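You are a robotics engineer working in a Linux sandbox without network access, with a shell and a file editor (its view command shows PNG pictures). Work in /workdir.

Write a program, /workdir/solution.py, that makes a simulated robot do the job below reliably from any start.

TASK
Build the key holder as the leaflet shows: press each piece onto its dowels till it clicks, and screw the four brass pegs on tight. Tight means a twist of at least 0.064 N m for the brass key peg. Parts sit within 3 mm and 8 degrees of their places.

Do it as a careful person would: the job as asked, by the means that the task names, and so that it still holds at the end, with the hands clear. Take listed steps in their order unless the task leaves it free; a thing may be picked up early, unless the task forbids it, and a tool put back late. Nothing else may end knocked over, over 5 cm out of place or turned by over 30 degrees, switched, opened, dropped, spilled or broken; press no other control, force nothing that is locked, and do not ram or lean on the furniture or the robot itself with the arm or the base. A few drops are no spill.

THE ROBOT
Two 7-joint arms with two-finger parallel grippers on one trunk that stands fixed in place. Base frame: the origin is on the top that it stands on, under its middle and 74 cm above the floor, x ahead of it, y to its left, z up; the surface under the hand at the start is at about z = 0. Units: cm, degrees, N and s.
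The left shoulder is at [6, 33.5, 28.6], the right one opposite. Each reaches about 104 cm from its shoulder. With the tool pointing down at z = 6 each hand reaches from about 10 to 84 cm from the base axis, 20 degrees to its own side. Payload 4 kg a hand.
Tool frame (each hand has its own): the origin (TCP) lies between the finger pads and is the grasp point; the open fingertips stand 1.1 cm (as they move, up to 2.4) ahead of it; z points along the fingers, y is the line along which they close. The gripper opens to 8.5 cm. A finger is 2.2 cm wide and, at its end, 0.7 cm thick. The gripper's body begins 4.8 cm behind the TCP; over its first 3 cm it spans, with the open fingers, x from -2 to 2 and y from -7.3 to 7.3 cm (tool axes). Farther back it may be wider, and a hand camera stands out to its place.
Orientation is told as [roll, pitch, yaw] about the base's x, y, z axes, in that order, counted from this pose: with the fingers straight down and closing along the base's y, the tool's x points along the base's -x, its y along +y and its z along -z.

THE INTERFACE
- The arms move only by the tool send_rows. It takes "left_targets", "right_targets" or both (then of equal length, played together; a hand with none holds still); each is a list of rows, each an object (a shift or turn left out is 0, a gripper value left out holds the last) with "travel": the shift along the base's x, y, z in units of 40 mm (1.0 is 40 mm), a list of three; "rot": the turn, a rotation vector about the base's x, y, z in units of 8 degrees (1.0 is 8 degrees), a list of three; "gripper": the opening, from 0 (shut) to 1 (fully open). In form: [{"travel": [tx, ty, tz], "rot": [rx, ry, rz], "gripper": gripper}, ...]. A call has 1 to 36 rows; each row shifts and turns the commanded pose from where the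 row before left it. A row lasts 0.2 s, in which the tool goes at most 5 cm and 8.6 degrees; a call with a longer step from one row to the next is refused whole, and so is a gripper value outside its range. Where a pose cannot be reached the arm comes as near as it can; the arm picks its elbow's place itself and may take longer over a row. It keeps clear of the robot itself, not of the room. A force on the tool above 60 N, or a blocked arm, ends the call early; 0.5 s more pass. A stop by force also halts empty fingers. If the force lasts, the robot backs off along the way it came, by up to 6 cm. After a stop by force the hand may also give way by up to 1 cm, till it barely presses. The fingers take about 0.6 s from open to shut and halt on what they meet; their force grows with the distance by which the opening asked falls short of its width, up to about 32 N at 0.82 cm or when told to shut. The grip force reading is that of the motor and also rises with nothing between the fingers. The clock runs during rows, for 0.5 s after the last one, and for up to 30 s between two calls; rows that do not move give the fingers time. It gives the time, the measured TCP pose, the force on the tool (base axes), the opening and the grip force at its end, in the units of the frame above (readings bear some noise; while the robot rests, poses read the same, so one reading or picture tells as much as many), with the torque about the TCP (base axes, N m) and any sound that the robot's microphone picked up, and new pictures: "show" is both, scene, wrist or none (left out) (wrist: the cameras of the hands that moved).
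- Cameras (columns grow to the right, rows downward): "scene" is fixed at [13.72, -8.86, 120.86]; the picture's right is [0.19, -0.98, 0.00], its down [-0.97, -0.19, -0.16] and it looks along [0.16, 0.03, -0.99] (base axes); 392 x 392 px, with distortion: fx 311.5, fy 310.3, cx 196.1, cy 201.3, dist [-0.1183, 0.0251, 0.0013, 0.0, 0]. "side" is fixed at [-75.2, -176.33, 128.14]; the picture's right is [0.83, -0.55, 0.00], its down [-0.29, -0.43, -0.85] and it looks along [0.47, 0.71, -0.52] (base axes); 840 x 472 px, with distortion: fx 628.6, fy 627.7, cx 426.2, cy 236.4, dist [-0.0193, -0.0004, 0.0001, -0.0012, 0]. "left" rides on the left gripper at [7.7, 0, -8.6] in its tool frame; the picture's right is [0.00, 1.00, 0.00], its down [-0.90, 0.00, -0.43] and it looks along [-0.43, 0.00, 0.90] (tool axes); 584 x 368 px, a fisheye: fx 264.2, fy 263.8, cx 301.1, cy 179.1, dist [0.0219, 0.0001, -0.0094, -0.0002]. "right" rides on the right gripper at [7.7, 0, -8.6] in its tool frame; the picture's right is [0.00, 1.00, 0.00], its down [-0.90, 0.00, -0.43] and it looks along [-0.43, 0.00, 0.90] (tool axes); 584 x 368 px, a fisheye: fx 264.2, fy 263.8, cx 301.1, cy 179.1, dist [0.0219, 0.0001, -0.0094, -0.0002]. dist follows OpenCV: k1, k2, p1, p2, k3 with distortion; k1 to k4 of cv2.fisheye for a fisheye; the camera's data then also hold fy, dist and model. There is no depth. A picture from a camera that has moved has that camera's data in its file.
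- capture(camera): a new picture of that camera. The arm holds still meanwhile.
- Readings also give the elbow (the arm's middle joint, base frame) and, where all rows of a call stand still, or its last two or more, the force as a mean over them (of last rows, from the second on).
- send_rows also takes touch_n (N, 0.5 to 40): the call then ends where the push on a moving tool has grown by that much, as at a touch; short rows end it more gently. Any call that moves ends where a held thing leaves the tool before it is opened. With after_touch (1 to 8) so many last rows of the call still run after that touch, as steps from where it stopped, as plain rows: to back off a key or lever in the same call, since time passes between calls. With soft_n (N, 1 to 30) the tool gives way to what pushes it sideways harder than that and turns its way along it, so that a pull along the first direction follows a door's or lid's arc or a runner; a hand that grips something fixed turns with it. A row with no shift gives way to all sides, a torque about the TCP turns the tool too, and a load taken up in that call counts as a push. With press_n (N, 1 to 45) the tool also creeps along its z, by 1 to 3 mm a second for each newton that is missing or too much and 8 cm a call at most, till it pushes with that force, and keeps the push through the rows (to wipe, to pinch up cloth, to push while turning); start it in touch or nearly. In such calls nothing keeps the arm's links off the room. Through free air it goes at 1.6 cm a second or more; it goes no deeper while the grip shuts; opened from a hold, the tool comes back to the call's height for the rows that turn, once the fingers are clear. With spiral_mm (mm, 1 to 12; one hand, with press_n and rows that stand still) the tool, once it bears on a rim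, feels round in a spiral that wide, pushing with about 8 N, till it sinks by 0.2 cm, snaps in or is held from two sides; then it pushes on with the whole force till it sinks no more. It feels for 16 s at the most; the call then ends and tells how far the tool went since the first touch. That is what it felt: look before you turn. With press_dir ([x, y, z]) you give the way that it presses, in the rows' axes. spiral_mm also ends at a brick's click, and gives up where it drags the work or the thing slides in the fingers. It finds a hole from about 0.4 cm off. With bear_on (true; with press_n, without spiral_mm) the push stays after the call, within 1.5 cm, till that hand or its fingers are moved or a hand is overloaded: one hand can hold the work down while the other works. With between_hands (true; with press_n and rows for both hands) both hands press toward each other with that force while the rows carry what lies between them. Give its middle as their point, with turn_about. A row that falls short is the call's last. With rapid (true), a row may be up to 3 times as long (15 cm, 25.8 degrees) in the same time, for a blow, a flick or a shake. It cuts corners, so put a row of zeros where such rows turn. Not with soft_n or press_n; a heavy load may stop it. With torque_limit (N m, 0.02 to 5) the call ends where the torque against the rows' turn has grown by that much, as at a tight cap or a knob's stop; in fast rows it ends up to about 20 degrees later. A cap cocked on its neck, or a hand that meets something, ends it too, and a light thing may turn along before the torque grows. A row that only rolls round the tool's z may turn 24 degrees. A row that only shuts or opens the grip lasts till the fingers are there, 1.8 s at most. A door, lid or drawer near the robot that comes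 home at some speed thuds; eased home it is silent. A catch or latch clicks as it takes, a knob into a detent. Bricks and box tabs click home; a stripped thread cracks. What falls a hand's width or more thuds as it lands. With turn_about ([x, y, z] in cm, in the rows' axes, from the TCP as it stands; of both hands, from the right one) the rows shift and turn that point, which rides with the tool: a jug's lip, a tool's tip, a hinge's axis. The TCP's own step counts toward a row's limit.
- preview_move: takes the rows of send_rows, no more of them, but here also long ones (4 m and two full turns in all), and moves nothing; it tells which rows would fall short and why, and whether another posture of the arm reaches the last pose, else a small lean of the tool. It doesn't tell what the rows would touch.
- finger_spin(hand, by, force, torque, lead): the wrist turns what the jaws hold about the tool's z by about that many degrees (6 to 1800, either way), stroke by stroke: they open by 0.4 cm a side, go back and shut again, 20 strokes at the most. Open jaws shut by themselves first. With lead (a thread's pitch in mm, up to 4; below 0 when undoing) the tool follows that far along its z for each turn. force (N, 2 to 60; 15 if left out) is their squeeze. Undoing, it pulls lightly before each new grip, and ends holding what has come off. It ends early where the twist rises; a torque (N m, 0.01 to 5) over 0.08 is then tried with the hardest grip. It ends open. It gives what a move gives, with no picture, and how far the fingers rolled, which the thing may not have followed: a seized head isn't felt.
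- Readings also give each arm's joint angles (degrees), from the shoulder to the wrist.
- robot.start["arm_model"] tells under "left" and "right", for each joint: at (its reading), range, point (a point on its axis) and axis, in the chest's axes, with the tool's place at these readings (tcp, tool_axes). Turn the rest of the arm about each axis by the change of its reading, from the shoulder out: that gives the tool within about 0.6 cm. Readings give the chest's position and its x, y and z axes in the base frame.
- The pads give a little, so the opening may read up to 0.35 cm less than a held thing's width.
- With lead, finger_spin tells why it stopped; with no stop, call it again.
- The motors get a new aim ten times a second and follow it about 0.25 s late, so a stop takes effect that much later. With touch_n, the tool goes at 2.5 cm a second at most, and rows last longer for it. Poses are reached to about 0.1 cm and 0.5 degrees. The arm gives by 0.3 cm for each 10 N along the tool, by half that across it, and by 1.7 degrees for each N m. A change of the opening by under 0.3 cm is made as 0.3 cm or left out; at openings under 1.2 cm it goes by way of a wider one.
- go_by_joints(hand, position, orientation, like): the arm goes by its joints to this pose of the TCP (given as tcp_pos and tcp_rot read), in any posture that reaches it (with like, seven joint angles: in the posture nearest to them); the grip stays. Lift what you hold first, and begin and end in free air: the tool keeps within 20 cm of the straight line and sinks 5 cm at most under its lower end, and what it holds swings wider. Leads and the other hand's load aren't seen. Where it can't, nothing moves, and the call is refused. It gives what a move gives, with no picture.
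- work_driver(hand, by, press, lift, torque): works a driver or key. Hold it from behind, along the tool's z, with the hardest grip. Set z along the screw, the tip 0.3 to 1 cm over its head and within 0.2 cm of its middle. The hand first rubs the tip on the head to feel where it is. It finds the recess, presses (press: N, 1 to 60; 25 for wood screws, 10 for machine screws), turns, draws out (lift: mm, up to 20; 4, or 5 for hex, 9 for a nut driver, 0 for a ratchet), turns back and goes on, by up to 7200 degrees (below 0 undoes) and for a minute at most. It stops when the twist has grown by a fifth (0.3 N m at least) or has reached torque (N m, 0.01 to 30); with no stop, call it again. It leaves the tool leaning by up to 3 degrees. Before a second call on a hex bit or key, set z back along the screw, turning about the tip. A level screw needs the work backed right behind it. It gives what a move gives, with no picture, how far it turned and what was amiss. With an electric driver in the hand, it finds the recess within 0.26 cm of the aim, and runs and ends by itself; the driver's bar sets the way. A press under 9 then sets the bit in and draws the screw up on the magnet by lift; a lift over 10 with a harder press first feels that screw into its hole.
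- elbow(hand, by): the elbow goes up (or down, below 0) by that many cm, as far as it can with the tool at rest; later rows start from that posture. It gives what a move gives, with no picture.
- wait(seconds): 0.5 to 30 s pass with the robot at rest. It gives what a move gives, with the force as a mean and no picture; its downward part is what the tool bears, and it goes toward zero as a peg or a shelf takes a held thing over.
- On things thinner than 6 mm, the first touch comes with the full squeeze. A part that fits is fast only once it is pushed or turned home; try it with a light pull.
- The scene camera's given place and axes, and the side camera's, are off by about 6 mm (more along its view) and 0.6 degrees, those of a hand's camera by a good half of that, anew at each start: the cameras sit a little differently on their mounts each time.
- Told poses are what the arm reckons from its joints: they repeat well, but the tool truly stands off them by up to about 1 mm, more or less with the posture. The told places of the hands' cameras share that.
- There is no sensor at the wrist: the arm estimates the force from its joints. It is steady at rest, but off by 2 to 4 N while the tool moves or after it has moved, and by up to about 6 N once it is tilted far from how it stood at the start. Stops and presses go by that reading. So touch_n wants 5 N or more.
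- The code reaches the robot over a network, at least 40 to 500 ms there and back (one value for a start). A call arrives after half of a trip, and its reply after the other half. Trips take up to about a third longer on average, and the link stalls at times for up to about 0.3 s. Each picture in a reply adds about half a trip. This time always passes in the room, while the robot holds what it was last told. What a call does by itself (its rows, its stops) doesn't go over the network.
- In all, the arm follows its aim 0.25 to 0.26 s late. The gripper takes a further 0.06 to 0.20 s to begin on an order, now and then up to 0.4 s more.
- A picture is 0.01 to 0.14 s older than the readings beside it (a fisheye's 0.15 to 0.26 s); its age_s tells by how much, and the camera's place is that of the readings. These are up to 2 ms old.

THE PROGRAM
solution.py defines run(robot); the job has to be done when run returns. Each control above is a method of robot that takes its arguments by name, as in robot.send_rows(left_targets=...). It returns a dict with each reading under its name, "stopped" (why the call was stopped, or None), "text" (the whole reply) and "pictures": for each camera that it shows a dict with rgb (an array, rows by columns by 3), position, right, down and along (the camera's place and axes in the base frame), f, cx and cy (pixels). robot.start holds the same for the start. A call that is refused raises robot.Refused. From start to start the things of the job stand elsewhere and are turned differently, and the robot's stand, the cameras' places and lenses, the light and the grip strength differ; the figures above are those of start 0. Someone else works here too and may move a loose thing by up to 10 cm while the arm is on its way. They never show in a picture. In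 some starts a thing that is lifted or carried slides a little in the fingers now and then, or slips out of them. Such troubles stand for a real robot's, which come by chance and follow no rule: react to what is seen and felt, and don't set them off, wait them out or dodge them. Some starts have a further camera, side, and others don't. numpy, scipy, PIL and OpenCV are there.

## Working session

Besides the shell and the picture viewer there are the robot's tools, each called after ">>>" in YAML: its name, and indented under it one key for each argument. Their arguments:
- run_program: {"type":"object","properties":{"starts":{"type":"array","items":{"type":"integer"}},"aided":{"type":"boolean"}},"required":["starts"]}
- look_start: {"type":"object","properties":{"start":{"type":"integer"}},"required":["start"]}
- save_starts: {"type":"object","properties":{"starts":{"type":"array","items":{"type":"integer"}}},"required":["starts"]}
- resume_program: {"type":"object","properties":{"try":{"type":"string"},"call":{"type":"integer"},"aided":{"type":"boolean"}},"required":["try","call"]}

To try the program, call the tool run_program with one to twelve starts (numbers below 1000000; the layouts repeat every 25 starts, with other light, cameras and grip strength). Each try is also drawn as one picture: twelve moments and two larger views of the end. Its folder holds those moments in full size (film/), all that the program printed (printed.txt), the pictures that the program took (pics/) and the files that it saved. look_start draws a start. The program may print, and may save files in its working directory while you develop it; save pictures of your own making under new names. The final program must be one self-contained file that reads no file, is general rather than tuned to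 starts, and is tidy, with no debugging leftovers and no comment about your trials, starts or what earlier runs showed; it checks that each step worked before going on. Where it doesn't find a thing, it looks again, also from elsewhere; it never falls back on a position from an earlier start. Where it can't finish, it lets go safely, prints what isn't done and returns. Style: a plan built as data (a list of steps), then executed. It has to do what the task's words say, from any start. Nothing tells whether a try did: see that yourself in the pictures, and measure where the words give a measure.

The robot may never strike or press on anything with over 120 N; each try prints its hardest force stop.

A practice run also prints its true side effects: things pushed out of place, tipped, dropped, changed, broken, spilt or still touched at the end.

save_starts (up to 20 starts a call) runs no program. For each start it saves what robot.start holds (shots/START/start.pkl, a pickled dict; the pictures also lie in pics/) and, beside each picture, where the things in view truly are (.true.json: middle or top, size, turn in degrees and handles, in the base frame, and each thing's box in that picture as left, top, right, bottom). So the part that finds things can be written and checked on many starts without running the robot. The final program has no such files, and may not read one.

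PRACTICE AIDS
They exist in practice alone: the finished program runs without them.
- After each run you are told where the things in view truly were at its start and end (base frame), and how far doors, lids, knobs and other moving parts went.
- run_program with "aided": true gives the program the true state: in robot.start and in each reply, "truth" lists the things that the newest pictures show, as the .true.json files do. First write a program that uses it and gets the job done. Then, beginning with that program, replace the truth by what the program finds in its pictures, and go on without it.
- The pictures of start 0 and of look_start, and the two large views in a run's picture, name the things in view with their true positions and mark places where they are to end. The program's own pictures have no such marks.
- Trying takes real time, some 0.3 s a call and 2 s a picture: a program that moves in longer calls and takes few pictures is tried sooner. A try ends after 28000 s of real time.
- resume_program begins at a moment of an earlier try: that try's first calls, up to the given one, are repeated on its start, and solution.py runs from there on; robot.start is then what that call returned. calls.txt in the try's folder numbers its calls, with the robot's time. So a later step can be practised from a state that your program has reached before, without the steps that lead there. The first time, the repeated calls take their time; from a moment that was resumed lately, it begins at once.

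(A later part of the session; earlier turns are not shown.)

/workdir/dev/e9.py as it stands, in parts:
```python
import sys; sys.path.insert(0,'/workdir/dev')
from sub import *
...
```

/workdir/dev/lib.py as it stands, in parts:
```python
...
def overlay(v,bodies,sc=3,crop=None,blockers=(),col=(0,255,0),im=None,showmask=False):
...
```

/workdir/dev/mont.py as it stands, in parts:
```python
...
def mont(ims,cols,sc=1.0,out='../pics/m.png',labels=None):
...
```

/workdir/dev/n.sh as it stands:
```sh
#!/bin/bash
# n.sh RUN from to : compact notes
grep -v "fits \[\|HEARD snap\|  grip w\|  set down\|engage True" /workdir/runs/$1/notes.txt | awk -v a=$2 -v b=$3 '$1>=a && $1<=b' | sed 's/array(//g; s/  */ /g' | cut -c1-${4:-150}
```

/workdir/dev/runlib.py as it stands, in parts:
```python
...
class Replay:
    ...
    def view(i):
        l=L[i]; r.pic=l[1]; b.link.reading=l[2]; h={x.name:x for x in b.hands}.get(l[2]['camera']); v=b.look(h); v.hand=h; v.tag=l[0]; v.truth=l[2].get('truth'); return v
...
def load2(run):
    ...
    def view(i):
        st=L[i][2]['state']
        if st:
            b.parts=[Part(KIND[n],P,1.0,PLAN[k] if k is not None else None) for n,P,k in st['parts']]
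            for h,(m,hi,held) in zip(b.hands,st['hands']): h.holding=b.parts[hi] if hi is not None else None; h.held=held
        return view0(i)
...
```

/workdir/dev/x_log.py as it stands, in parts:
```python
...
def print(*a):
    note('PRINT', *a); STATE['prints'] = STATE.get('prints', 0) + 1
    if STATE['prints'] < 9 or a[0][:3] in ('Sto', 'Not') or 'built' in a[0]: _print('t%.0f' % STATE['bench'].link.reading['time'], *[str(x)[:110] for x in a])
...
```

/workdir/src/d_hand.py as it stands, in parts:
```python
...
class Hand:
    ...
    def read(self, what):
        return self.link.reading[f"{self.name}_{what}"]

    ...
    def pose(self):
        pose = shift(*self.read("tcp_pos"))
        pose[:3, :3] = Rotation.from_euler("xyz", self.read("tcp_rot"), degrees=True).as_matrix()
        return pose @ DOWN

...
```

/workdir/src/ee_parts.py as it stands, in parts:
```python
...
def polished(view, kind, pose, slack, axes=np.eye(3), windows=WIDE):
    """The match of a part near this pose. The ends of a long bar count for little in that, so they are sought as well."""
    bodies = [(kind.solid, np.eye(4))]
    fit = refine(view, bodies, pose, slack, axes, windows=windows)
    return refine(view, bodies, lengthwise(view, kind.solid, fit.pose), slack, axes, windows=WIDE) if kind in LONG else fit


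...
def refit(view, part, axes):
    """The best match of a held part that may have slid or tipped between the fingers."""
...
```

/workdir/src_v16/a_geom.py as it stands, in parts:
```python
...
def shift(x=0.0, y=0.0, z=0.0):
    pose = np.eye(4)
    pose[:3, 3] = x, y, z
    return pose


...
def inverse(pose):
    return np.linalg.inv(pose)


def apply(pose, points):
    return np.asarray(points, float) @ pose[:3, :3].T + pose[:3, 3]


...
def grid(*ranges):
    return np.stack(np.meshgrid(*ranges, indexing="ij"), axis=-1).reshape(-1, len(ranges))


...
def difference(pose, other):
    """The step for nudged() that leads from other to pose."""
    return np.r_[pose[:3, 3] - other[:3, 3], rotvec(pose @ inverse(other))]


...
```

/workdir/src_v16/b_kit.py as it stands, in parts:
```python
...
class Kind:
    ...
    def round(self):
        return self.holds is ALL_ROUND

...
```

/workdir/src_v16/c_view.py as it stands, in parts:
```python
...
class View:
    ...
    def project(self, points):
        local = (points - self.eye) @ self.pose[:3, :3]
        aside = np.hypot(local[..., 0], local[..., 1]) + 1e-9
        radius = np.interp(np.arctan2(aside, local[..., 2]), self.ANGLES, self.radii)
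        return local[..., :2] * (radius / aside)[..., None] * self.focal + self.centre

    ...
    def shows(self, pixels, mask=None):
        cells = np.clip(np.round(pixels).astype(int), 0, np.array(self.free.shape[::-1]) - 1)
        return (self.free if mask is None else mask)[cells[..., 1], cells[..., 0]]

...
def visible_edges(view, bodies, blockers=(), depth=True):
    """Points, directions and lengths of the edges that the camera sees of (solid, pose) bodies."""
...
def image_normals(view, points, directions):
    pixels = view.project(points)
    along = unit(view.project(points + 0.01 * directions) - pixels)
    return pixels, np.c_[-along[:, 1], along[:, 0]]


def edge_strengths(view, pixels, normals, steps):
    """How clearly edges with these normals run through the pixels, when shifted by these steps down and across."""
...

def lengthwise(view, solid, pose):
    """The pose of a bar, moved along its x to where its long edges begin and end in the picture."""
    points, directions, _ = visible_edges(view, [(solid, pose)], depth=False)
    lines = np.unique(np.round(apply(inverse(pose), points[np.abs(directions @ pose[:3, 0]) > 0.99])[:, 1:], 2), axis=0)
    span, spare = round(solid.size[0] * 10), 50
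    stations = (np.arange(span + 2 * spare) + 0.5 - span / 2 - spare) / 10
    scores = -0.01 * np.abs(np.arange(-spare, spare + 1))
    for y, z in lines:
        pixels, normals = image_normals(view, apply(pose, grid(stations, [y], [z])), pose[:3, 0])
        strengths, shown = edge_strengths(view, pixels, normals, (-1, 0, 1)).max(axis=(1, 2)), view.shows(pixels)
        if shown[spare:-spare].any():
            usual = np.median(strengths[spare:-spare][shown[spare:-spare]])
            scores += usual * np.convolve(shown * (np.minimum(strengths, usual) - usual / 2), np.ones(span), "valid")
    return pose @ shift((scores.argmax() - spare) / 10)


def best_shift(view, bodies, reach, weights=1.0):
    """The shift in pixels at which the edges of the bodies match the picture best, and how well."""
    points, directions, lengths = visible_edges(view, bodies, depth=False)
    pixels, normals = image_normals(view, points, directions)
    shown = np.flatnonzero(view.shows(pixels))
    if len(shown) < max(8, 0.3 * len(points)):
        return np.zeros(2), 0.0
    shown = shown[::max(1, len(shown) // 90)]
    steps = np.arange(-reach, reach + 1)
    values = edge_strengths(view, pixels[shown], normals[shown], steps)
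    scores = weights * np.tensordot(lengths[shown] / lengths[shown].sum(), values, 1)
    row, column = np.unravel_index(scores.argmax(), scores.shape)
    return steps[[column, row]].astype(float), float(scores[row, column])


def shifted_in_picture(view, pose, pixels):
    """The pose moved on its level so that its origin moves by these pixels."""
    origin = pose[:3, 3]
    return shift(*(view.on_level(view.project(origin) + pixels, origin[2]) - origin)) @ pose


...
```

View /workdir/pics/m.png

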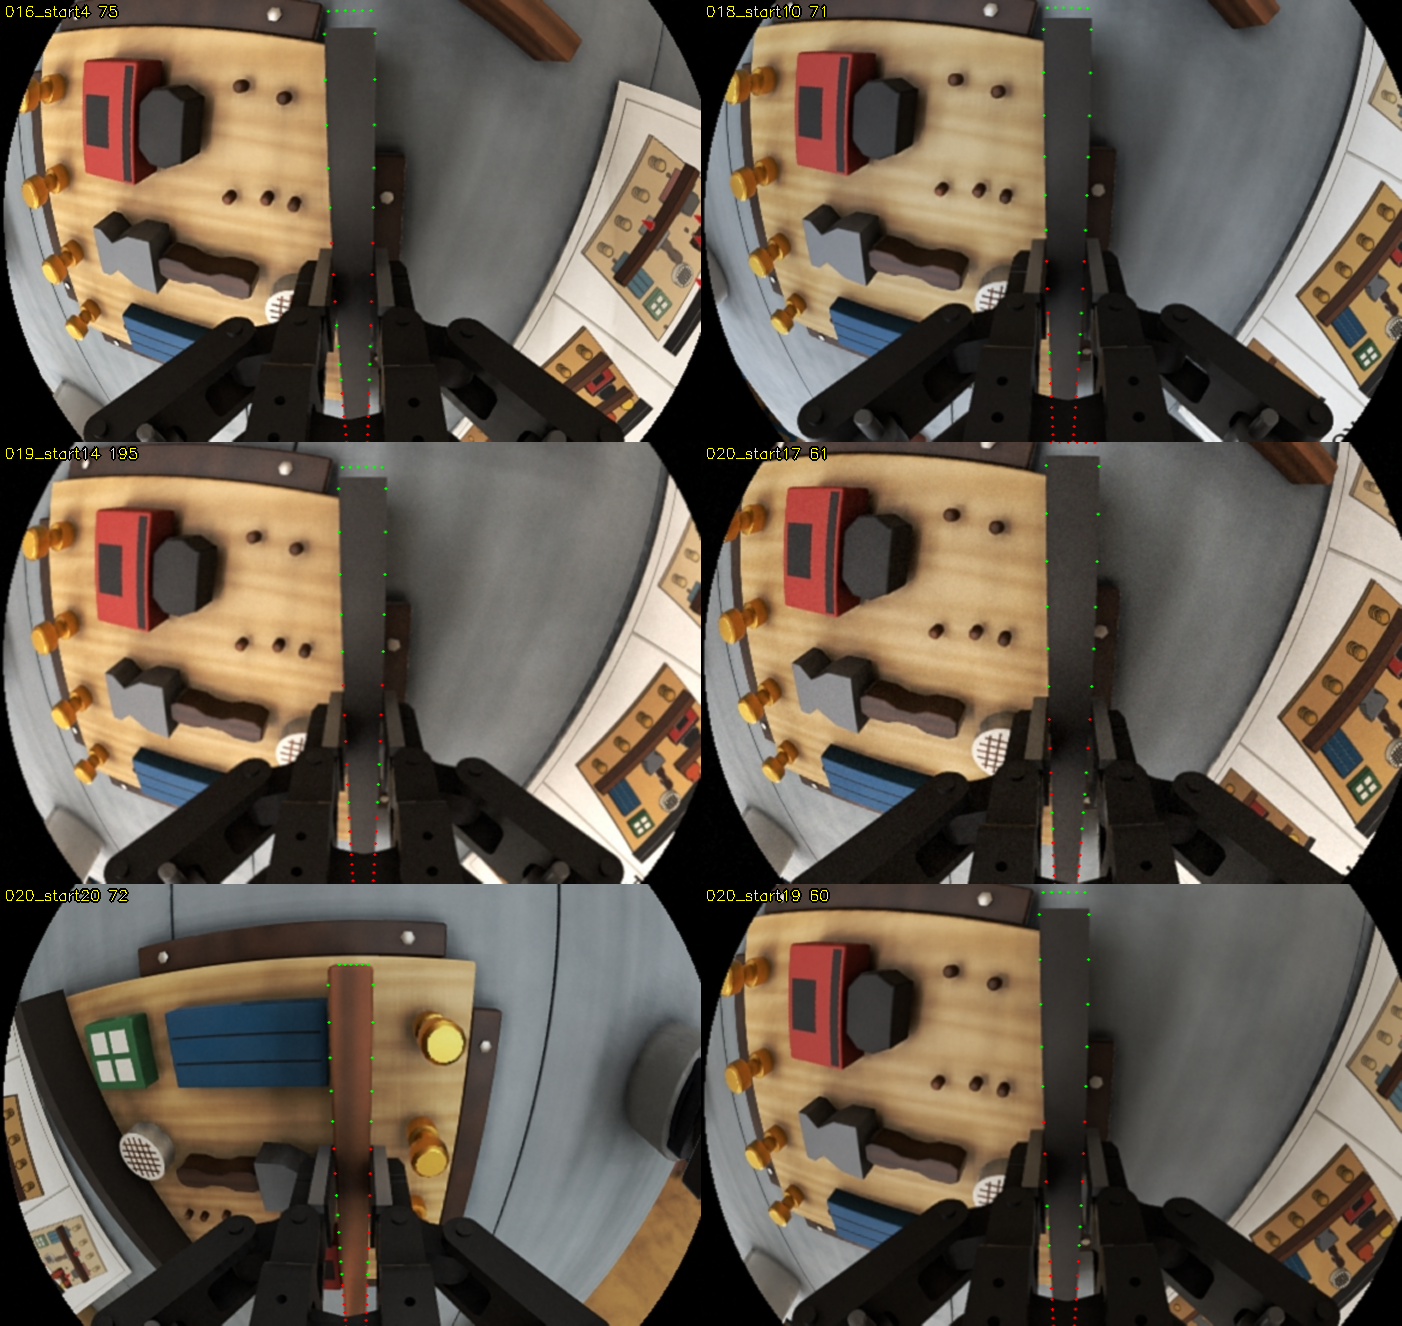

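```bash
cd /workdir; cat dev/sub.py; cat > dev/e10.py <<'E'
import sys; sys.path.insert(0,'/workdir/dev')
from sub import *
f='src/c_view.py'
s=open(f).read()
a=s.index('def lengthwise'); b=s.index('def best_shift')
s=s[:a]+'''def lengthwise(view, solid, pose):
    """The pose of a bar, moved along its x to where its long edges run in the picture and only its ends cross them."""
    span, spare = round(solid.size[0] * 10), 50
    stations = (np.arange(span + 2 * spare) + 0.5 - span / 2 - spare) / 10

    def along(y, z, direction):
        pixels, normals = image_normals(view, apply(pose, grid(stations, [y], [z])), direction)
        return edge_strengths(view, pixels, normals, (-1, 0, 1)).max(axis=(1, 2)), view.shows(pixels)

    eye = apply(inverse(pose), view.eye)
    face = 1 + np.abs(eye[1:]).argmax()
    strengths, shown = along(*(np.eye(3)[face] * np.sign(eye) * solid.size / 2)[1:], pose[:3, 3 - face])
    scores = np.convolve(shown * strengths, np.r_[2, 0, 0, np.full(span - 6, -1), 0, 0, 2], "valid")
    scores -= 0.01 * np.abs(np.arange(-spare, spare + 1))
    points, directions, _ = visible_edges(view, [(solid, pose)], depth=False)
    for y, z in np.unique(np.round(apply(inverse(pose), points[np.abs(directions @ pose[:3, 0]) > 0.99])[:, 1:], 2), axis=0):
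        strengths, shown = along(y, z, pose[:3, 0])
        if shown[spare:-spare].any():
            usual = np.median(strengths[spare:-spare][shown[spare:-spare]])
            scores += usual * np.convolve(shown * (np.minimum(strengths, usual) - usual / 2), np.ones(span), "valid")
    return pose @ shift((scores.argmax() - spare) / 10)


'''+s[b:]
open(f,'w').write(s)
E
cp -r src src_v17; python dev/e10.py; cd dev; export OMP_NUM_THREADS=1 OPENBLAS_NUM_THREADS=1; time python t76.py bars '01[6-9]_*' '020_*'; cat t65.py t74.py
```

```text
def sub(f,a,b,n=1):
    f='/workdir/'+f; s=open(f).read(); assert s.count(a)>=1,(f,a); assert n==0 or s.count(a)==n,(f,a,s.count(a)); open(f,'w').write(s.replace(a,b))
def between(f,a,b,new):
    f='/workdir/'+f; s=open(f).read(); i=s.index(a); j=s.index(b,i) if b else len(s); open(f,'w').write(s[:i]+new+s[j:])
018_start6 79 shelf before [-0.16  0.06 -0.18] after [-0.11  0.05 -0.11] tilt 3 SETBACK
019_start14 204 shelf before [-0.43  0.05  0.05] after [-0.16 -0.09  0.78] tilt 1 SETBACK
019_start15 71 shelf before [-0.03 -0.02 -0.03] after [-0.18 -0.19  0.45] tilt 0 SETBACK
019_start6 73 shelf before [ 0.01 -0.05  0.04] after [-0.67 -0.09  0.33] tilt 0 SETBACK
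020_start12 74 ledge before [-0.23  0.12 -0.03] after [-0.17  0.27 -0.03] tilt 0 
020_start14 88 shelf before [-0.06  0.   -0.24] after [-0.29 -0.16  0.25] tilt 4 SETBACK
ledge 28 [-0.06  0.05  0.04] [0.09 0.11 0.08]
roof 23 [ 0.   -0.04  0.  ] [0.07 0.09 0.06]
shelf 20 [-0.07 -0.01  0.03] [0.06 0.08 0.03]
# replay close looks through examine() and compare with the truth
from runlib import *
import re
def one(run):
    b,L,view=load2(run); out=[]; scores=[]
    notes=open(f'../runs/{run}/notes.txt').read()
    for i,l in enumerate(L):
        if l[0]!='sight' or not l[2].get('truth'): continue
        m=re.search(r' p%d +sight ([a-z ]+?) (\(|None|True)(.*)'%(i+1),notes)
        if not m: continue
        k=KIND[m.group(1)]; v=view(i); h=v.hand
        if not b.loose(k): continue
        p=min(b.loose(k),key=lambda p:distance(p.pose,h.pose)); p.fallen='holes' in ''.join(re.findall(r' p%d .*'%(i+1),notes)) or 'FALLEN' in m.group(3)
        b.lose(p); b.blank(v,k); s=examine(b,v,p)
        T=[t for t in l[2]['truth'] if t['name'].split()[-1]==k.name.split()[-1]]
        t=min(T,key=lambda t:math.dist(t['centre'],s.pose[:3,3]),default=None)
        e=math.dist(t['centre'],s.pose[:3,3]) if t else 99; tilt=angle_between(s.pose[:3,2],UP)
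        bad=e>0.6 or abs(tilt-t.get('tilt',tilt))>10 and k not in BARS and k is not PEG
        if not bad: scores.append(s.score)
        if bad or s.score<0.6: out.append('%s %d %s s%.2f e%.1f tilt %.0f/%s fallen %s->%s %s'%(run,i,k.name,s.score,e,tilt,t and t.get('tilt'),p.fallen,s.fallen,'BAD' if bad else ''))
    return out,scores
if __name__=='__main__':
    from multiprocessing import Pool
    cv2.setNumThreads(1); S=[]
    with Pool(2) as p:
        for o,s in p.imap(one,sys.argv[1:]): print('\n'.join(o),flush=True); S+=s
    print(len(S),np.percentile(S,[1,5,25,50]))
# all close looks at fallen parts in the runs: attitude against the truth
from runlib import *
import re,glob,time
def one(run):
    b,L,view=load2(run); out=[]
    notes=open(f'../runs/{run}/notes.txt').read()
    for i,l in enumerate(L):
        if l[0]!='sight' or not l[2].get('truth') or not l[2].get('state'): continue
        m=re.search(r' p%d +sight ([a-z ]+?) (\(|None|True)(.*)'%(i+1),notes)
        if not m or not ('holes' in ''.join(re.findall(r' p%d .*'%(i+1),notes)) or 'FALLEN' in m.group(3)): continue
        k=KIND[m.group(1)]; v=view(i); h=v.hand
        if not b.loose(k): continue
        p=min(b.loose(k),key=lambda p:distance(p.pose,h.pose)); p.fallen=True
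        T=[t for t in l[2]['truth'] if t['name'].split()[-1]==k.name.split()[-1]]
        t=min(T,key=lambda t:math.dist(t['centre'],p.pose[:3,3]),default=None)
        if t is None or math.dist(t['centre'],p.pose[:3,3])>3: continue
        b.lose(p); b.blank(v,k); t0=time.time(); s=examine(b,v,p); t0=time.time()-t0
        t=min(T,key=lambda t:math.dist(t['centre'],s.pose[:3,3]))
        e=math.dist(t['centre'],s.pose[:3,3]); tilt=angle_between(s.pose[:3,2],UP); tt=t.get('tilt',0)
        bad=e>0.6 or abs(tilt-tt)>12 and k not in BARS
        out.append((bad,s.score,t0,'%s %d %s s%.2f e%.1f z%.1f tilt %.0f/%s'%(run,i,k.name,s.score,e,t['centre'][2],tilt,tt)))
    return out
if __name__=='__main__':
    from multiprocessing import Pool
    cv2.setNumThreads(1)
    runs=[r.split('/')[-1] for pat in sys.argv[1:] for r in sorted(glob.glob('../runs/'+pat))]
    with Pool(2) as p: R=[x for o in p.imap(one,runs) for x in o]
    for x in R:
        if x[0]: print(x[3])
    print(len(R),'bad',sum(x[0] for x in R),np.percentile([x[1] for x in R if not x[0]],[0,5,25,50]),'t',np.mean([x[2] for x in R]))
real	0m24.950s
user	0m45.290s
sys	0m1.919s
```

```bash
cd /workdir/dev; cat > t77.py <<'E'
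from runlib import *
ims=[];lab=[]
for run,i in (('018_start6',79),('019_start14',204),('019_start15',71),('019_start6',73),('020_start14',88)):
    b,L,view=load2(run)
    v=view(i); h=v.hand; P=h.pose@h.held; p=h.holding; p.pose=P; k=p.kind; axes=h.pose[:3,:3]
    free=refit(v,p,axes)
    starts = [p.pose, shifted_in_picture(v, p.pose, v.project(free.pose[:3, 3]) - v.project(p.pose[:3, 3]))]
    steady = max((polished(v, k, pose, (0.2, 0.12, 0, 0, 0, 1), axes) for pose in starts), key=lambda fit: fit.support)
    print(run,i,'free %.2f'%free.support,difference(free.pose,P),'steady %.2f'%steady.support,difference(steady.pose,P))
    ims.append(overlay(v,[(k.solid,steady.pose)],sc=2.5,crop=(apply(h.pose,(2.5,0,0)),70))); lab.append(run+' %d'%i)
    ims.append(overlay(v,[(k.solid,free.pose)],sc=2.5,crop=(apply(h.pose,(2.5,0,0)),70))); lab.append('free')
mont(ims,4,1.0,labels=lab)
E
OMP_NUM_THREADS=1 python t77.py
```

```text
018_start6 79 free 0.78 [-0.002  0.044 -0.065  5.191 -0.011  0.084] steady 0.48 [-0.033  0.106 -0.     0.001 -0.001 -0.379]
019_start14 204 free 0.82 [-0.145  0.268 -0.725  2.312  0.003 -0.204] steady 0.64 [-0.192  0.355  0.001 -0.002 -0.001 -0.377]
019_start15 71 free 0.90 [-0.177 -0.146 -0.481 -4.935  0.    -0.779] steady 0.67 [-0.122  0.118 -0.     0.001  0.001 -0.411]
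019_start6 73 free 0.85 [ -0.033  -0.678  -0.283 -19.161  -0.079   0.235] steady 0.60 [-0.057 -0.091  0.     0.003 -0.001  0.592]
020_start14 88 free 0.77 [-0.167 -0.233 -0.493 -4.716 -0.054  0.067] steady 0.58 [-0.203  0.06  -0.     0.001  0.001  0.391]
```

View /workdir/pics/m.png

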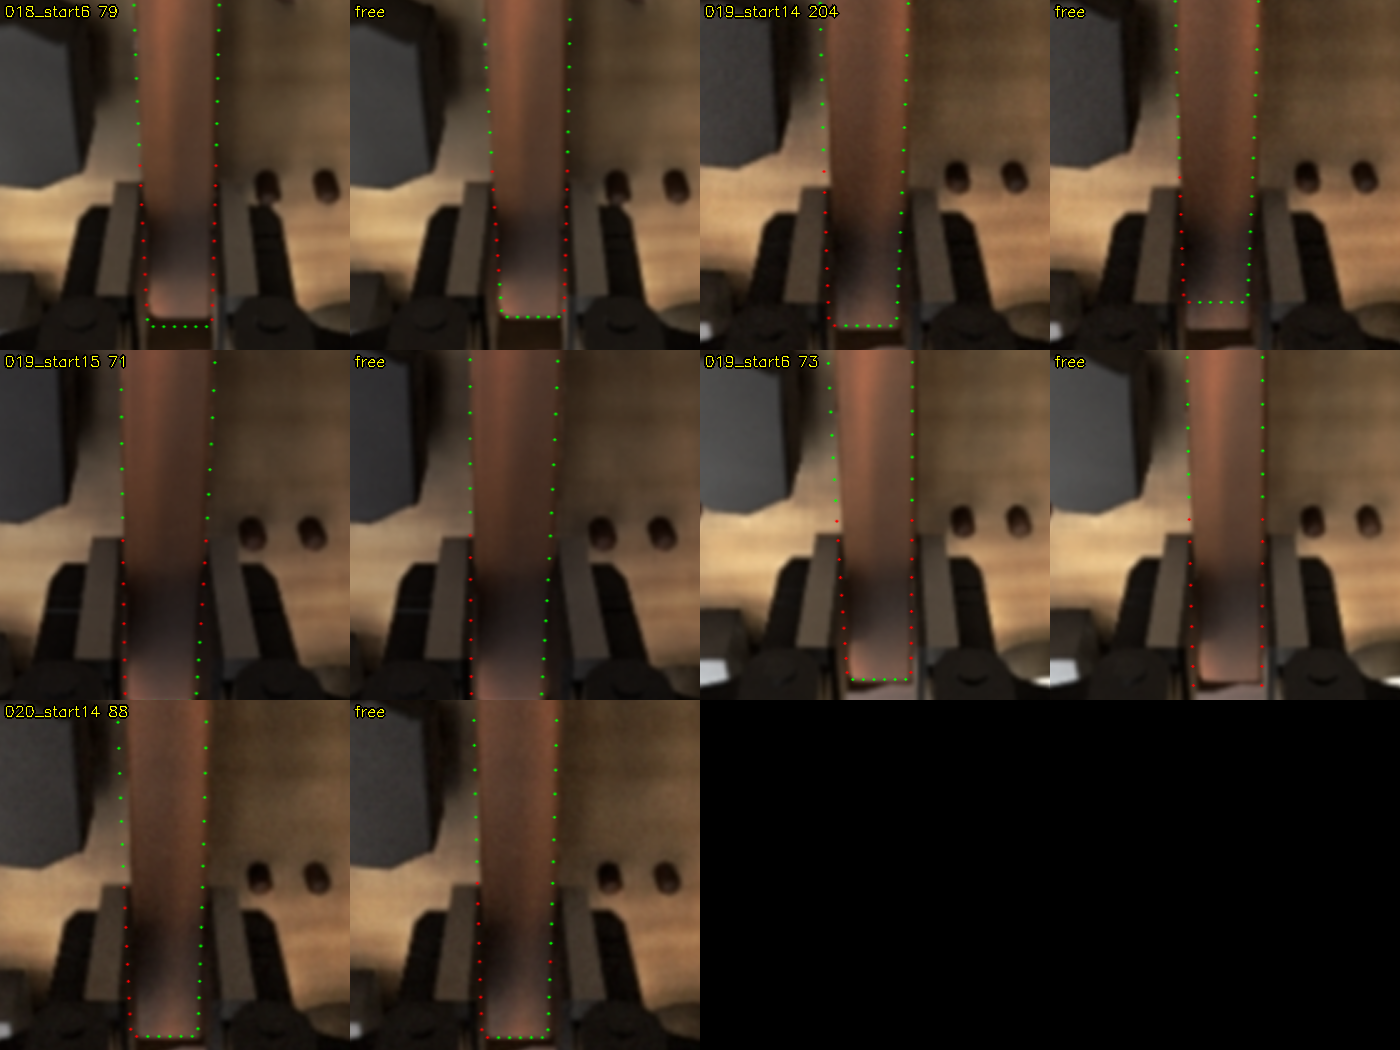

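```bash
cd /workdir; for r in runs/01[6-9]_* runs/020_*; do echo -n "$(basename $r):$(grep -c push_home $r/notes.txt) "; done; echo; grep -n "ledge" runs/020_start20/notes.txt | head -12 | cut -c1-150; T=$(grep "take ledge" runs/020_start20/notes.txt | head -1 | awk '{print $1}'); dev/n.sh 020_start20 $T $((T+190)) 170 | grep -v "Looking from" | head -60
```

```text
016_start4:1 017_start0:2 017_start2:2 017_start3:2 017_start7:1 018_start10:0 018_start11:1 018_start5:1 018_start6:0 018_start8:0 018_start9:0 019_start12:0 019_start13:3 019_start14:7 019_start15:0 019_start16:3 019_start6:1 020_start12:0 020_start14:1 020_start17:1 020_start18:1 020_start19:0 020_start20:1 
177:1442 c601 p72   sight ledge ('0.79', array([-0.21, -0.27, -0.  ]), '')
178:1442 c601 p72 take ledge fit left at [26.37 23.98  1.6 ] r26 t196 l0 w1.40 -> [25.53  6.    2.8 ] t148 c0.7
198:1556 c664 p77 take ledge fit left at [25.56  5.87  2.8 ] r37 t148 l0 w1.40 -> [25.53  6.    2.8 ] t148 c0.7
199:1562 c668 p77 PRINT Trying again, as the fingers did not get the ledge as meant.
201:1569 c672 p78   sight ledge ('0.48', array([-0.69,  1.5 , -2.1 ]), '')
202:1569 c672 p78 PRINT Trying again, as no hand can get at the ledge.
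203:1569 c672 p78 search ledge
206:1668 c716 p89   sight ledge ('0.65', array([-0.07, -0.52, -2.15]), 'FALLEN tilt 116')
208:1676 c719 p90   sight ledge ('0.78', array([-0.49, -0.52, -1.3 ]), 'FALLEN tilt 112')
209:1676 c719 p90 PRINT Trying again, as no hand can get at the ledge.
210:1676 c719 p90 search ledge
212:1698 c727 p92 PRINT Trying again, as no hand can get at the ledge.
1442 c601 p72 sight ledge ('0.79', [-0.21, -0.27, -0. ]), '')
1442 c601 p72 take ledge fit left at [26.37 23.98 1.6 ] r26 t196 l0 w1.40 -> [25.53 6. 2.8 ] t148 c0.7
1458 c612 p73 line_up held [ 0.5 0.11 -0. 0. 0. 0.06] miss [-0.56 -0.41 2.55 0.29 0.12 -0.13]
1462 c617 p74 line_up held [ 0.33 0.02 0. -0. -0. 0.01] miss [-0.31 -0.29 2.57 -0.34 -0.53 -0.13]
1475 c627 p74 lower h0.70 F [-0.6, -0.2, 0.3]
1492 c628 p74 press {'press_n': 14, 'spiral_mm': 2.5} went [-0.02 0.28 0.3 ] 3.20 F [-0.2, -1.6, 7.6] 
1495 c632 p76 comes_off True
1497 c633 p76 engage False
1500 c636 p77 line_up held [ 0.21 0.01 -0. 0. 0. 0.09] miss [-0.26 -0.27 2.54 0.52 0.4 0.29]
1510 c644 p77 lower h0.42 F [-1.3, -0.5, 0.4]
1527 c645 p77 press {'press_n': 14, 'spiral_mm': 2.5} went [-0.17 -0.12 0.43] -0.70 F [-2.8, 5.3, 6.3] 
1529 c646 p77 press {'press_n': 20} went [ 0.26 -0. 0.55] 0.50 F [-3.8, 3.2, 16.5] 
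1532 c648 p77 push_home
1540 c653 p77 press {'press_n': 32} went [ 0.01 -0.02 0.02] 0.00 F [-4.9, 5.3, 31.4] 
1547 c658 p77 press {'press_n': 44} went [ 0.01 -0.02 0.03] -0.10 F [-4.5, 1.3, 44.0] 
1555 c663 p77 press {'press_n': 44} went [ 0.01 -0.03 0.03] 0.10 F [-5.1, 11.0, 43.3] 
1556 c664 p77 take ledge fit left at [25.56 5.87 2.8 ] r37 t148 l0 w1.40 -> [25.53 6. 2.8 ] t148 c0.7
1562 c668 p77 PRINT Trying again, as the fingers did not get the ledge as meant.
1569 c672 p78 holes False
1569 c672 p78 sight ledge ('0.48', [-0.69, 1.5 , -2.1 ]), '')
1569 c672 p78 PRINT Trying again, as no hand can get at the ledge.
1569 c672 p78 search ledge
```

```bash
cd /workdir; for r in runs/01[6-9]_* runs/020_*; do grep -B6 -A6 push_home $r/notes.txt | grep "lower\|press\|push_home\|HEARD" | sed "s/^/$(basename $r) /; s/array(//g; s/  */ /g" | cut -c1-150; done | head -70
```

```text
016_start4 1218 c519 p67 lower h0.56 F [1.0, 0.3, -0.9]
016_start4 1222 c520 p67 press {'press_n': 14, 'spiral_mm': 2.5} went [-0.01 0.08 0.76] 0.00 F [1.5, 1.3, 0.8] : SANK
016_start4 1224 c521 p67 press {'press_n': 20} went [ 0.05 -0.03 0.45] -0.00 F [-1.3, 3.6, 17.6] 
016_start4 1226 c523 p67 push_home
016_start4 1234 c528 p67 HEARD snap
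016_start4 1234 c528 p67 press {'press_n': 32} went [-0.02 -0.01 0.16] -0.10 F [-1.7, 6.4, 31.7] 
017_start0 1278 c551 p67 lower h1.76 F [-1.2, 0.6, 1.1]
017_start0 1284 c552 p67 press {'press_n': 14, 'spiral_mm': 2.5} went [-0.14 0.14 1.28] 0.30 F [0.9, 0.3, 1.6] : SANK
017_start0 1286 c553 p67 press {'press_n': 20} went [-0.04 0.02 0.29] 0.10 F [-2.5, 3.6, 17.1] 
017_start0 1289 c555 p67 push_home
017_start0 1297 c560 p67 HEARD snap
017_start0 1297 c560 p67 press {'press_n': 32} went [0.03 0. 0.12] -0.10 F [-2.5, 6.2, 32.2] 
017_start0 1532 c712 p84 lower h0.54 F [-0.6, -0.4, 0.9]
017_start0 1533 c713 p84 press {'press_n': 14} went [ 0.01 -0.01 -0. ] 0.00 F [-3.2, -3.3, 13.6] 
017_start0 1535 c714 p84 press {'press_n': 20} went [ 0.01 -0.01 0.01] 0.00 F [-4.3, -4.7, 19.7] 
017_start0 1538 c716 p84 push_home
017_start0 1545 c721 p84 press {'press_n': 32} went [ 0.04 -0.17 -0. ] 0.00 F [-6.5, -3.4, 32.5] 
017_start0 1552 c726 p84 press {'press_n': 44} went [-0.06 -1.19 0.13] 0.41 F [-8.2, 6.2, 44.0] 
017_start0 1559 c731 p84 press {'press_n': 44} went [ 0.04 -1.12 0.11] 0.00 F [-9.1, 4.3, 44.2] 
017_start0 1560 c732 p84 HEARD snap
017_start2 1334 c507 p69 lower h1.70 F [-1.0, -1.3, 1.8]
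017_start2 1340 c508 p69 press {'press_n': 14, 'spiral_mm': 2.5} went [-0.27 0.01 1.06] 0.30 F [-2.5, 0.0, 2.0] : SANK
017_start2 1346 c509 p69 press {'press_n': 14, 'spiral_mm': 2.5} went [0.14 0.11 0.79] -0.30 F [-0.7, -0.9, 2.7] : SANK
017_start2 1348 c510 p69 press {'press_n': 20} went [-0.01 0.01 0.04] -0.00 F [-3.8, 2.9, 18.0] 
017_start2 1352 c512 p69 push_home
017_start2 1360 c517 p69 HEARD snap
017_start2 1360 c517 p69 press {'press_n': 32} went [0.07 0.01 0.14] -0.00 F [-3.6, 4.7, 31.8] 
017_start2 1745 c730 p93 lower h0.53 F [-1.4, 0.0, 0.5]
017_start2 1747 c731 p93 press {'press_n': 14} went [ 0. -0.02 0.02] 0.00 F [-4.4, -4.0, 14.5] 
017_start2 1749 c732 p93 press {'press_n': 20} went [0.04 0.01 0.05] 0.00 F [-5.1, -4.7, 19.5] 
017_start2 1752 c734 p93 push_home
017_start2 1761 c739 p93 HEARD snap
017_start2 1761 c739 p93 press {'press_n': 32} went [ 0.03 -0.03 0.15] 0.00 F [-5.0, -7.2, 32.4] 
017_start3 143 c81 p21 lower h0.75 F [-0.5, -0.5, 1.3]
017_start3 160 c82 p21 press {'press_n': 14, 'spiral_mm': 2.5} went [-0.01 -0.27 0.34] 1.40 F [1.6, -2.1, 7.7] 
017_start3 162 c83 p21 press {'press_n': 20} went [0.14 0.01 0.57] -1.00 F [0.9, -2.5, 15.2] 
017_start3 165 c85 p21 push_home
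017_start3 172 c90 p21 press {'press_n': 32} went [-0.01 0.22 0.19] -0.10 F [-2.4, -5.1, 33.1] 
017_start3 180 c95 p21 press {'press_n': 44} went [0.06 0.92 0.3 ] -0.31 F [6.5, -9.9, 42.2] 
017_start3 187 c100 p21 press {'press_n': 44} went [0.02 0.28 0.14] -0.00 F [-4.4, -8.3, 44.4] 
017_start3 1454 c629 p74 lower h0.66 F [0.1, -1.4, 0.3]
017_start3 1458 c630 p74 press {'press_n': 14, 'spiral_mm': 2.5} went [-0.04 0.03 0.98] 0.10 F [0.7, 1.0, 1.0] : SANK
017_start3 1460 c631 p74 press {'press_n': 20} went [ 0.02 -0. 0.38] -0.00 F [-1.3, 3.1, 19.5] 
017_start3 1463 c633 p74 push_home
017_start3 1471 c638 p74 HEARD snap
017_start3 1471 c638 p74 press {'press_n': 32} went [ 0.01 -0.02 0.14] -0.10 F [-3.6, 4.4, 32.8] 
017_start7 1641 c574 p78 lower h0.62 F [-0.1, -1.1, 0.3]
017_start7 1645 c575 p78 press {'press_n': 14, 'spiral_mm': 2.5} went [-0.1 -0.14 0.75] 0.10 F [1.0, -1.7, 3.4] : SANK
017_start7 1647 c576 p78 press {'press_n': 20} went [0.03 0.01 0.11] 0.10 F [-1.8, -1.6, 17.5] 
017_start7 1651 c578 p78 push_home
017_start7 1660 c583 p78 HEARD snap
017_start7 1660 c583 p78 press {'press_n': 32} went [0.07 0.04 0.18] 0.01 F [-2.7, -0.3, 29.4] 
018_start11 232 c115 p25 lower h0.51 F [-0.6, -0.8, -0.7]
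018_start11 234 c116 p25 press {'press_n': 14} went [ 0.01 -0.01 0.02] 0.00 F [-3.7, -3.3, 14.8] 
018_start11 238 c120 p26 press {'press_n': 20} went [ 0.08 -0.03 0.26] 0.00 F [-3.7, -3.6, 18.5] 
018_start11 241 c122 p26 push_home
018_start11 250 c127 p26 HEARD snap
018_start11 250 c127 p26 press {'press_n': 32} went [ 0.06 -0. 0.12] -0.00 F [-6.5, -6.5, 32.2] 
018_start5 1319 c493 p58 lower h0.64 F [-1.5, -0.3, 1.7]
018_start5 1322 c494 p58 press {'press_n': 14, 'spiral_mm': 2.5} went [-0.07 -0.04 0.73] -0.00 F [-1.2, 0.3, 3.0] : SANK
018_start5 1324 c495 p58 press {'press_n': 20} went [-0.05 -0.01 0.09] -0.00 F [-3.7, 0.7, 19.5] 
018_start5 1327 c497 p58 push_home
018_start5 1334 c501 p58 HEARD snap
018_start5 1336 c502 p58 press {'press_n': 32} went [ 0.07 -0. 0.07] -0.10 F [-2.3, 1.8, 31.8] 
019_start13 199 c89 p24 lower h0.71 F [1.2, 0.0, -0.5]
019_start13 217 c90 p24 press {'press_n': 14, 'spiral_mm': 2.5} went [-0.37 0.02 0.27] 1.00 F [5.0, -0.8, 7.6] 
019_start13 223 c94 p25 press {'press_n': 20} went [0.01 0. 0.02] 0.10 F [-3.7, -4.0, 20.5] 
019_start13 227 c96 p25 push_home
019_start13 236 c101 p25 press {'press_n': 32} went [0.08 0.9 0.31] -0.41 F [7.5, -6.9, 33.5] 
019_start13 244 c106 p25 press {'press_n': 44} went [0.02 0.24 0.24] -0.30 F [-2.4, -8.7, 42.7] 
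```

```bash
cd /workdir; cat dev/e_pull.py; sed -n '643,648p' runs/020_start20/calls.txt | cut -c1-200; sed -n '519,524p' runs/016_start4/calls.txt | cut -c1-200; cat dev/c.py
```

```text
_lower2 = lower
def lower(bench, hand, seat):
    r = _lower2(bench, hand, seat)
    if hand.holding.kind in (WINDOW, POT, JAR):
        p = hand.pose; note('TEST loose', comes_off(bench, hand)); hand.move(p, 0.2, touch_n=6)
    return r
_engage2 = engage
def engage(bench, hand, seat, force):
    n = bench.link.clicks; r = _engage2(bench, hand, seat, force)
    if r and (hand.holding.kind is PEG and len(bench.loose(PEG)) in (4, 2) or hand.holding.kind in (SIEVE, LEDGE, STOVE) and bench.link.clicks > n):
        p = hand.pose; off = comes_off(bench, hand); note('TEST fast', off)
        if off: hand.move(p, 0.2, touch_n=6); hand.play([{}] * 4, press_n=8)
    return r
643 1507.6 s send_rows
644 1510.1 s send_rows
645 1527.3 s send_rows
646 1529.0 s send_rows
647 1531.1 s send_rows
648 1532.3 s send_rows
519 1218.2 s send_rows
520 1221.8 s send_rows
521 1223.5 s send_rows
522 1225.1 s send_rows
523 1226.4 s send_rows
524 1227.8 s send_rows
import pickle,sys,numpy as np
C=pickle.load(open(f'/workdir/runs/{sys.argv[1]}/calls.pkl','rb'))
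for i in range(int(sys.argv[2])-1,int(sys.argv[3])):
    tag,ctl,a,r=C[i]
    h='left' if 'left_targets' in a or a.get('hand')=='left' else 'right'
    if ctl in('capture','preview_move'): print(i+1,tag,ctl); continue
    print(i+1,tag,ctl,h[0],{k:(len(v) if isinstance(v,list) else v) for k,v in a.items() if k!='hand'},r['time'],r[h+'_tcp_pos'],r[h+'_tcp_rot'],'F',r[h+'_force'],'w',r[h+'_width'],(r['stopped'] or '')[:int(sys.argv[4]) if len(sys.argv)>4 else 70],r.get('heard') or '')
```

```bash
cd /workdir; cat > solution.py <<'E'
import numpy as np
from scipy.spatial.transform import Rotation
def run(robot):
    r=robot.start
    h=min(('left','right'),key=lambda h:r[h+'_tcp_pos'][2])
    R=Rotation.from_euler('xyz',r[h+'_tcp_rot'],degrees=True).as_matrix()
    p0=np.array(r[h+'_tcp_pos'])
    def show(t,r): print(t,(R.T@(np.array(r[h+'_tcp_pos'])-p0)).round(2),(R.T@r[h+'_force']).round(1),r[h+'_width'],(r['stopped'] or '')[:40],r.get('heard'))
    def mv(goal,n,**o):
        nonlocal r
        d=(p0+R@np.array(goal)-r[h+'_tcp_pos'])/n/4
        r=robot.send_rows(**{h+'_targets':[{'travel':d.tolist()}]*n+[{}]*1},**o); show(goal,r)
    r=robot.wait(seconds=0.5); show('wait',r)
    mv((0,0,0.15),1)
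    for y in (0.6,-0.6):
        mv((0,y,0.15),6,touch_n=8)
        mv((0,0,0.15),2)
    for x in (0.6,-0.6):
        mv((x,0,0.15),6,touch_n=8)
        mv((0,0,0.15),2)
E
```

```text
(no output)
```

>>> resume_program:
  try: "020_start20"
  call: 646

```text
start 20: the program ran to its end; ended at 1544 s after 10 calls; force stops 0; side effects: yd keys ledge is still touched; picture: runs/021_start20/film.png
truly, at the start (base frame, cm): miniature ledge middle [26.4, 24.1, 1.6], turned -5.0 degrees; miniature roof middle [35.5, -14.0, 2.0], turned -14.0 degrees; miniature shelf middle [51.9, 46.1, 0.7], turned 40.0 degrees; miniature stove middle [35.3, 36.6, 1.1], turned 37.0 degrees; miniature pot middle [25.2, 40.5, 1.0], turned 72.0 degrees; miniature mortar middle [25.6, 30.6, 1.1], turned -158.0 degrees; miniature pestle middle [39.3, 29.8, 0.9], turned 73.0 degrees; miniature door middle [39.0, 46.9, 0.8], turned 164.0 degrees; miniature window middle [58.7, -28.7, 0.8], turned 4.0 degrees; miniature water jar middle [45.9, -34.6, 1.0], turned 175.0 degrees; miniature cheese middle [54.8, -22.9, 0.9], turned -172.0 degrees; miniature sieve middle [24.0, -46.2, 0.8], turned 128.0 degrees; brass key peg middle [29.6, -34.4, 1.0], turned 40.0 degrees; brass key peg middle [40.0, -30.5, 1.0], turned 61.0 degrees; brass key peg middle [40.0, -25.0, 1.0], turned 17.0 degrees; brass key peg middle [34.2, -27.3, 1.0], turned 23.0 degrees
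truly, at the end (base frame, cm): miniature ledge middle [25.6, 7.0, 3.7], turned -90.0 degrees; miniature roof middle [42.3, 6.0, 3.2], turned 90.0 degrees; miniature shelf middle [51.9, 46.1, 0.7], turned 40.0 degrees; miniature stove middle [28.3, 13.8, 2.3], turned -90.0 degrees; miniature pot middle [31.6, 13.8, 2.2], turned -90.0 degrees; miniature mortar middle [28.5, 5.8, 2.3], turned -90.0 degrees; miniature pestle middle [33.7, 5.8, 2.1], turned 90.0 degrees; miniature door middle [30.5, -2.4, 2.0], turned 90.0 degrees; miniature window middle [39.1, -2.4, 2.0], turned 90.0 degrees; miniature water jar middle [45.9, -34.6, 1.0], turned 175.0 degrees; miniature cheese middle [54.8, -22.9, 0.9], turned -172.0 degrees; miniature sieve middle [39.3, 4.6, 2.0], turned -180.0 degrees; brass key peg middle [21.3, -3.0, 2.9], turned -140.0 degrees; brass key peg middle [21.3, 3.0, 2.9], turned -118.0 degrees; brass key peg middle [21.4, 9.0, 2.9], turned -124.0 degrees; brass key peg middle [21.4, 15.0, 2.9], turned -125.0 degrees
wait [0. 0. 0.] [ 3.1  3.6 16.5] 1.41  None
(0, 0, 0.15) [0. 0. 0.] [ 1.3  2.9 12.4] 1.41  None
(0, 0.6, 0.15) [ 0.02  0.11 -0.03] [-0.2  1.4  1.3] 1.41 stopped in row 6 (left hand): the force  None
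(0, 0, 0.15) [-0.04 -0.    0.14] [ 1.   0.6 -0.7] 1.41  None
(0, -0.6, 0.15) [-0.03 -0.04  0.12] [ 0.9  0.6 -0.8] 1.41 stopped in row 7 (left hand): the force  None
(0, 0, 0.15) [-0.03 -0.04  0.12] [ 0.9  0.5 -1. ] 1.41  None
(0.6, 0, 0.15) [0.3  0.03 0.23] [-1.9  0.8 -1.1] 1.41 stopped in row 7 (left hand): the force  None
(0, 0, 0.15) [-0.02 -0.01  0.13] [1.8 1.4 0.3] 1.41  None
(-0.6, 0, 0.15) [-0.64 -0.    0.13] [ 0.1  1.4 -2.3] 1.41  None
(0, 0, 0.15) [ 0.05 -0.    0.15] [-0.6  2.1 -0.3] 1.41  None
```

>>> resume_program:
  try: "016_start4"
  call: 521

```text
start 4: the program ran to its end; ended at 1238 s after 10 calls; force stops 0; side effects: yd keys mortar is still touched; picture: runs/022_start4/film.png
truly, at the start (base frame, cm): miniature ledge middle [37.0, 25.0, 1.6], turned -17.0 degrees; miniature roof middle [35.5, -14.0, 2.0], turned -14.0 degrees; miniature shelf middle [21.5, 35.7, 0.7], turned -12.0 degrees; miniature stove middle [21.3, 48.9, 1.1], turned 8.0 degrees; miniature pot middle [43.7, 36.9, 1.0], turned -140.0 degrees; miniature mortar middle [57.9, 33.4, 1.1], turned -161.0 degrees; miniature pestle middle [57.1, 40.8, 0.9], turned -92.0 degrees; miniature door middle [36.4, 45.6, 0.8], turned 149.0 degrees; miniature window middle [23.5, -34.4, 0.8], turned -47.0 degrees; miniature water jar middle [19.9, -26.0, 1.0], turned -30.0 degrees; miniature cheese middle [46.5, -39.7, 0.9], turned 118.0 degrees; miniature sieve middle [40.9, -37.6, 0.8], turned 2.0 degrees; brass key peg middle [21.6, -47.4, 1.0], turned -39.0 degrees; brass key peg middle [33.8, -44.0, 1.0], turned -127.0 degrees; brass key peg middle [27.5, -24.6, 1.0], turned -90.0 degrees; brass key peg middle [51.0, -44.1, 1.0], turned 1.0 degrees
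truly, at the end (base frame, cm): miniature ledge middle [37.0, 25.0, 1.6], turned -17.0 degrees; miniature roof middle [35.5, -14.0, 2.0], turned -14.0 degrees; miniature shelf middle [21.5, 35.7, 0.7], turned -12.0 degrees; miniature stove middle [21.3, 48.9, 1.1], turned 8.0 degrees; miniature pot middle [31.4, 13.7, 2.2], turned -90.0 degrees; miniature mortar middle [28.5, 5.8, 2.6], turned -90.0 degrees; miniature pestle middle [33.6, 5.7, 2.1], turned -90.0 degrees; miniature door middle [30.4, -2.5, 2.0], turned 90.0 degrees; miniature window middle [39.0, -2.5, 2.0], turned 90.0 degrees; miniature water jar middle [19.9, -26.0, 1.0], turned -30.0 degrees; miniature cheese middle [46.5, -39.7, 0.9], turned 118.0 degrees; miniature sieve middle [39.2, 4.5, 2.0], turned 0.0 degrees; brass key peg middle [21.2, 2.9, 2.9], turned -170.0 degrees; brass key peg middle [21.2, 8.9, 2.9], turned -120.0 degrees; brass key peg middle [21.2, 14.9, 2.9], turned -103.0 degrees; brass key peg middle [21.2, -3.1, 2.9], turned -110.0 degrees
wait [0. 0. 0.] [-1.   3.4 17.5] 3.8  None
(0, 0, 0.15) [0. 0. 0.] [-0.   2.7 12.8] 3.8  None
(0, 0.6, 0.15) [0.02 0.07 0.04] [1.1 1.2 0.5] 3.8 stopped in row 7 (left hand): the force  None
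(0, 0, 0.15) [0.01 0.04 0.06] [ 2.1  2.9 -0.4] 3.8  None
(0, -0.6, 0.15) [-0.03 -0.05  0.09] [ 0.5  1.8 -1.6] 3.8 stopped in row 6 (left hand): the force  None
(0, 0, 0.15) [ 0.01 -0.05  0.21] [ 0.9  1.7 -1. ] 3.8  None
(0.6, 0, 0.15) [ 0.1  -0.05  0.18] [-0.3  1.1 -1.1] 3.8 stopped in row 6 (left hand): the force  None
(0, 0, 0.15) [0.09 0.03 0.17] [ 1.2  0.3 -1.5] 3.8  None
(-0.6, 0, 0.15) [-0.09  0.02  0.12] [ 1.2  0.9 -1.1] 3.8 stopped in row 5 (left hand): the force  None
(0, 0, 0.15) [-0.07  0.02  0.11] [ 1.5  1.  -1.6] 3.8  None
```

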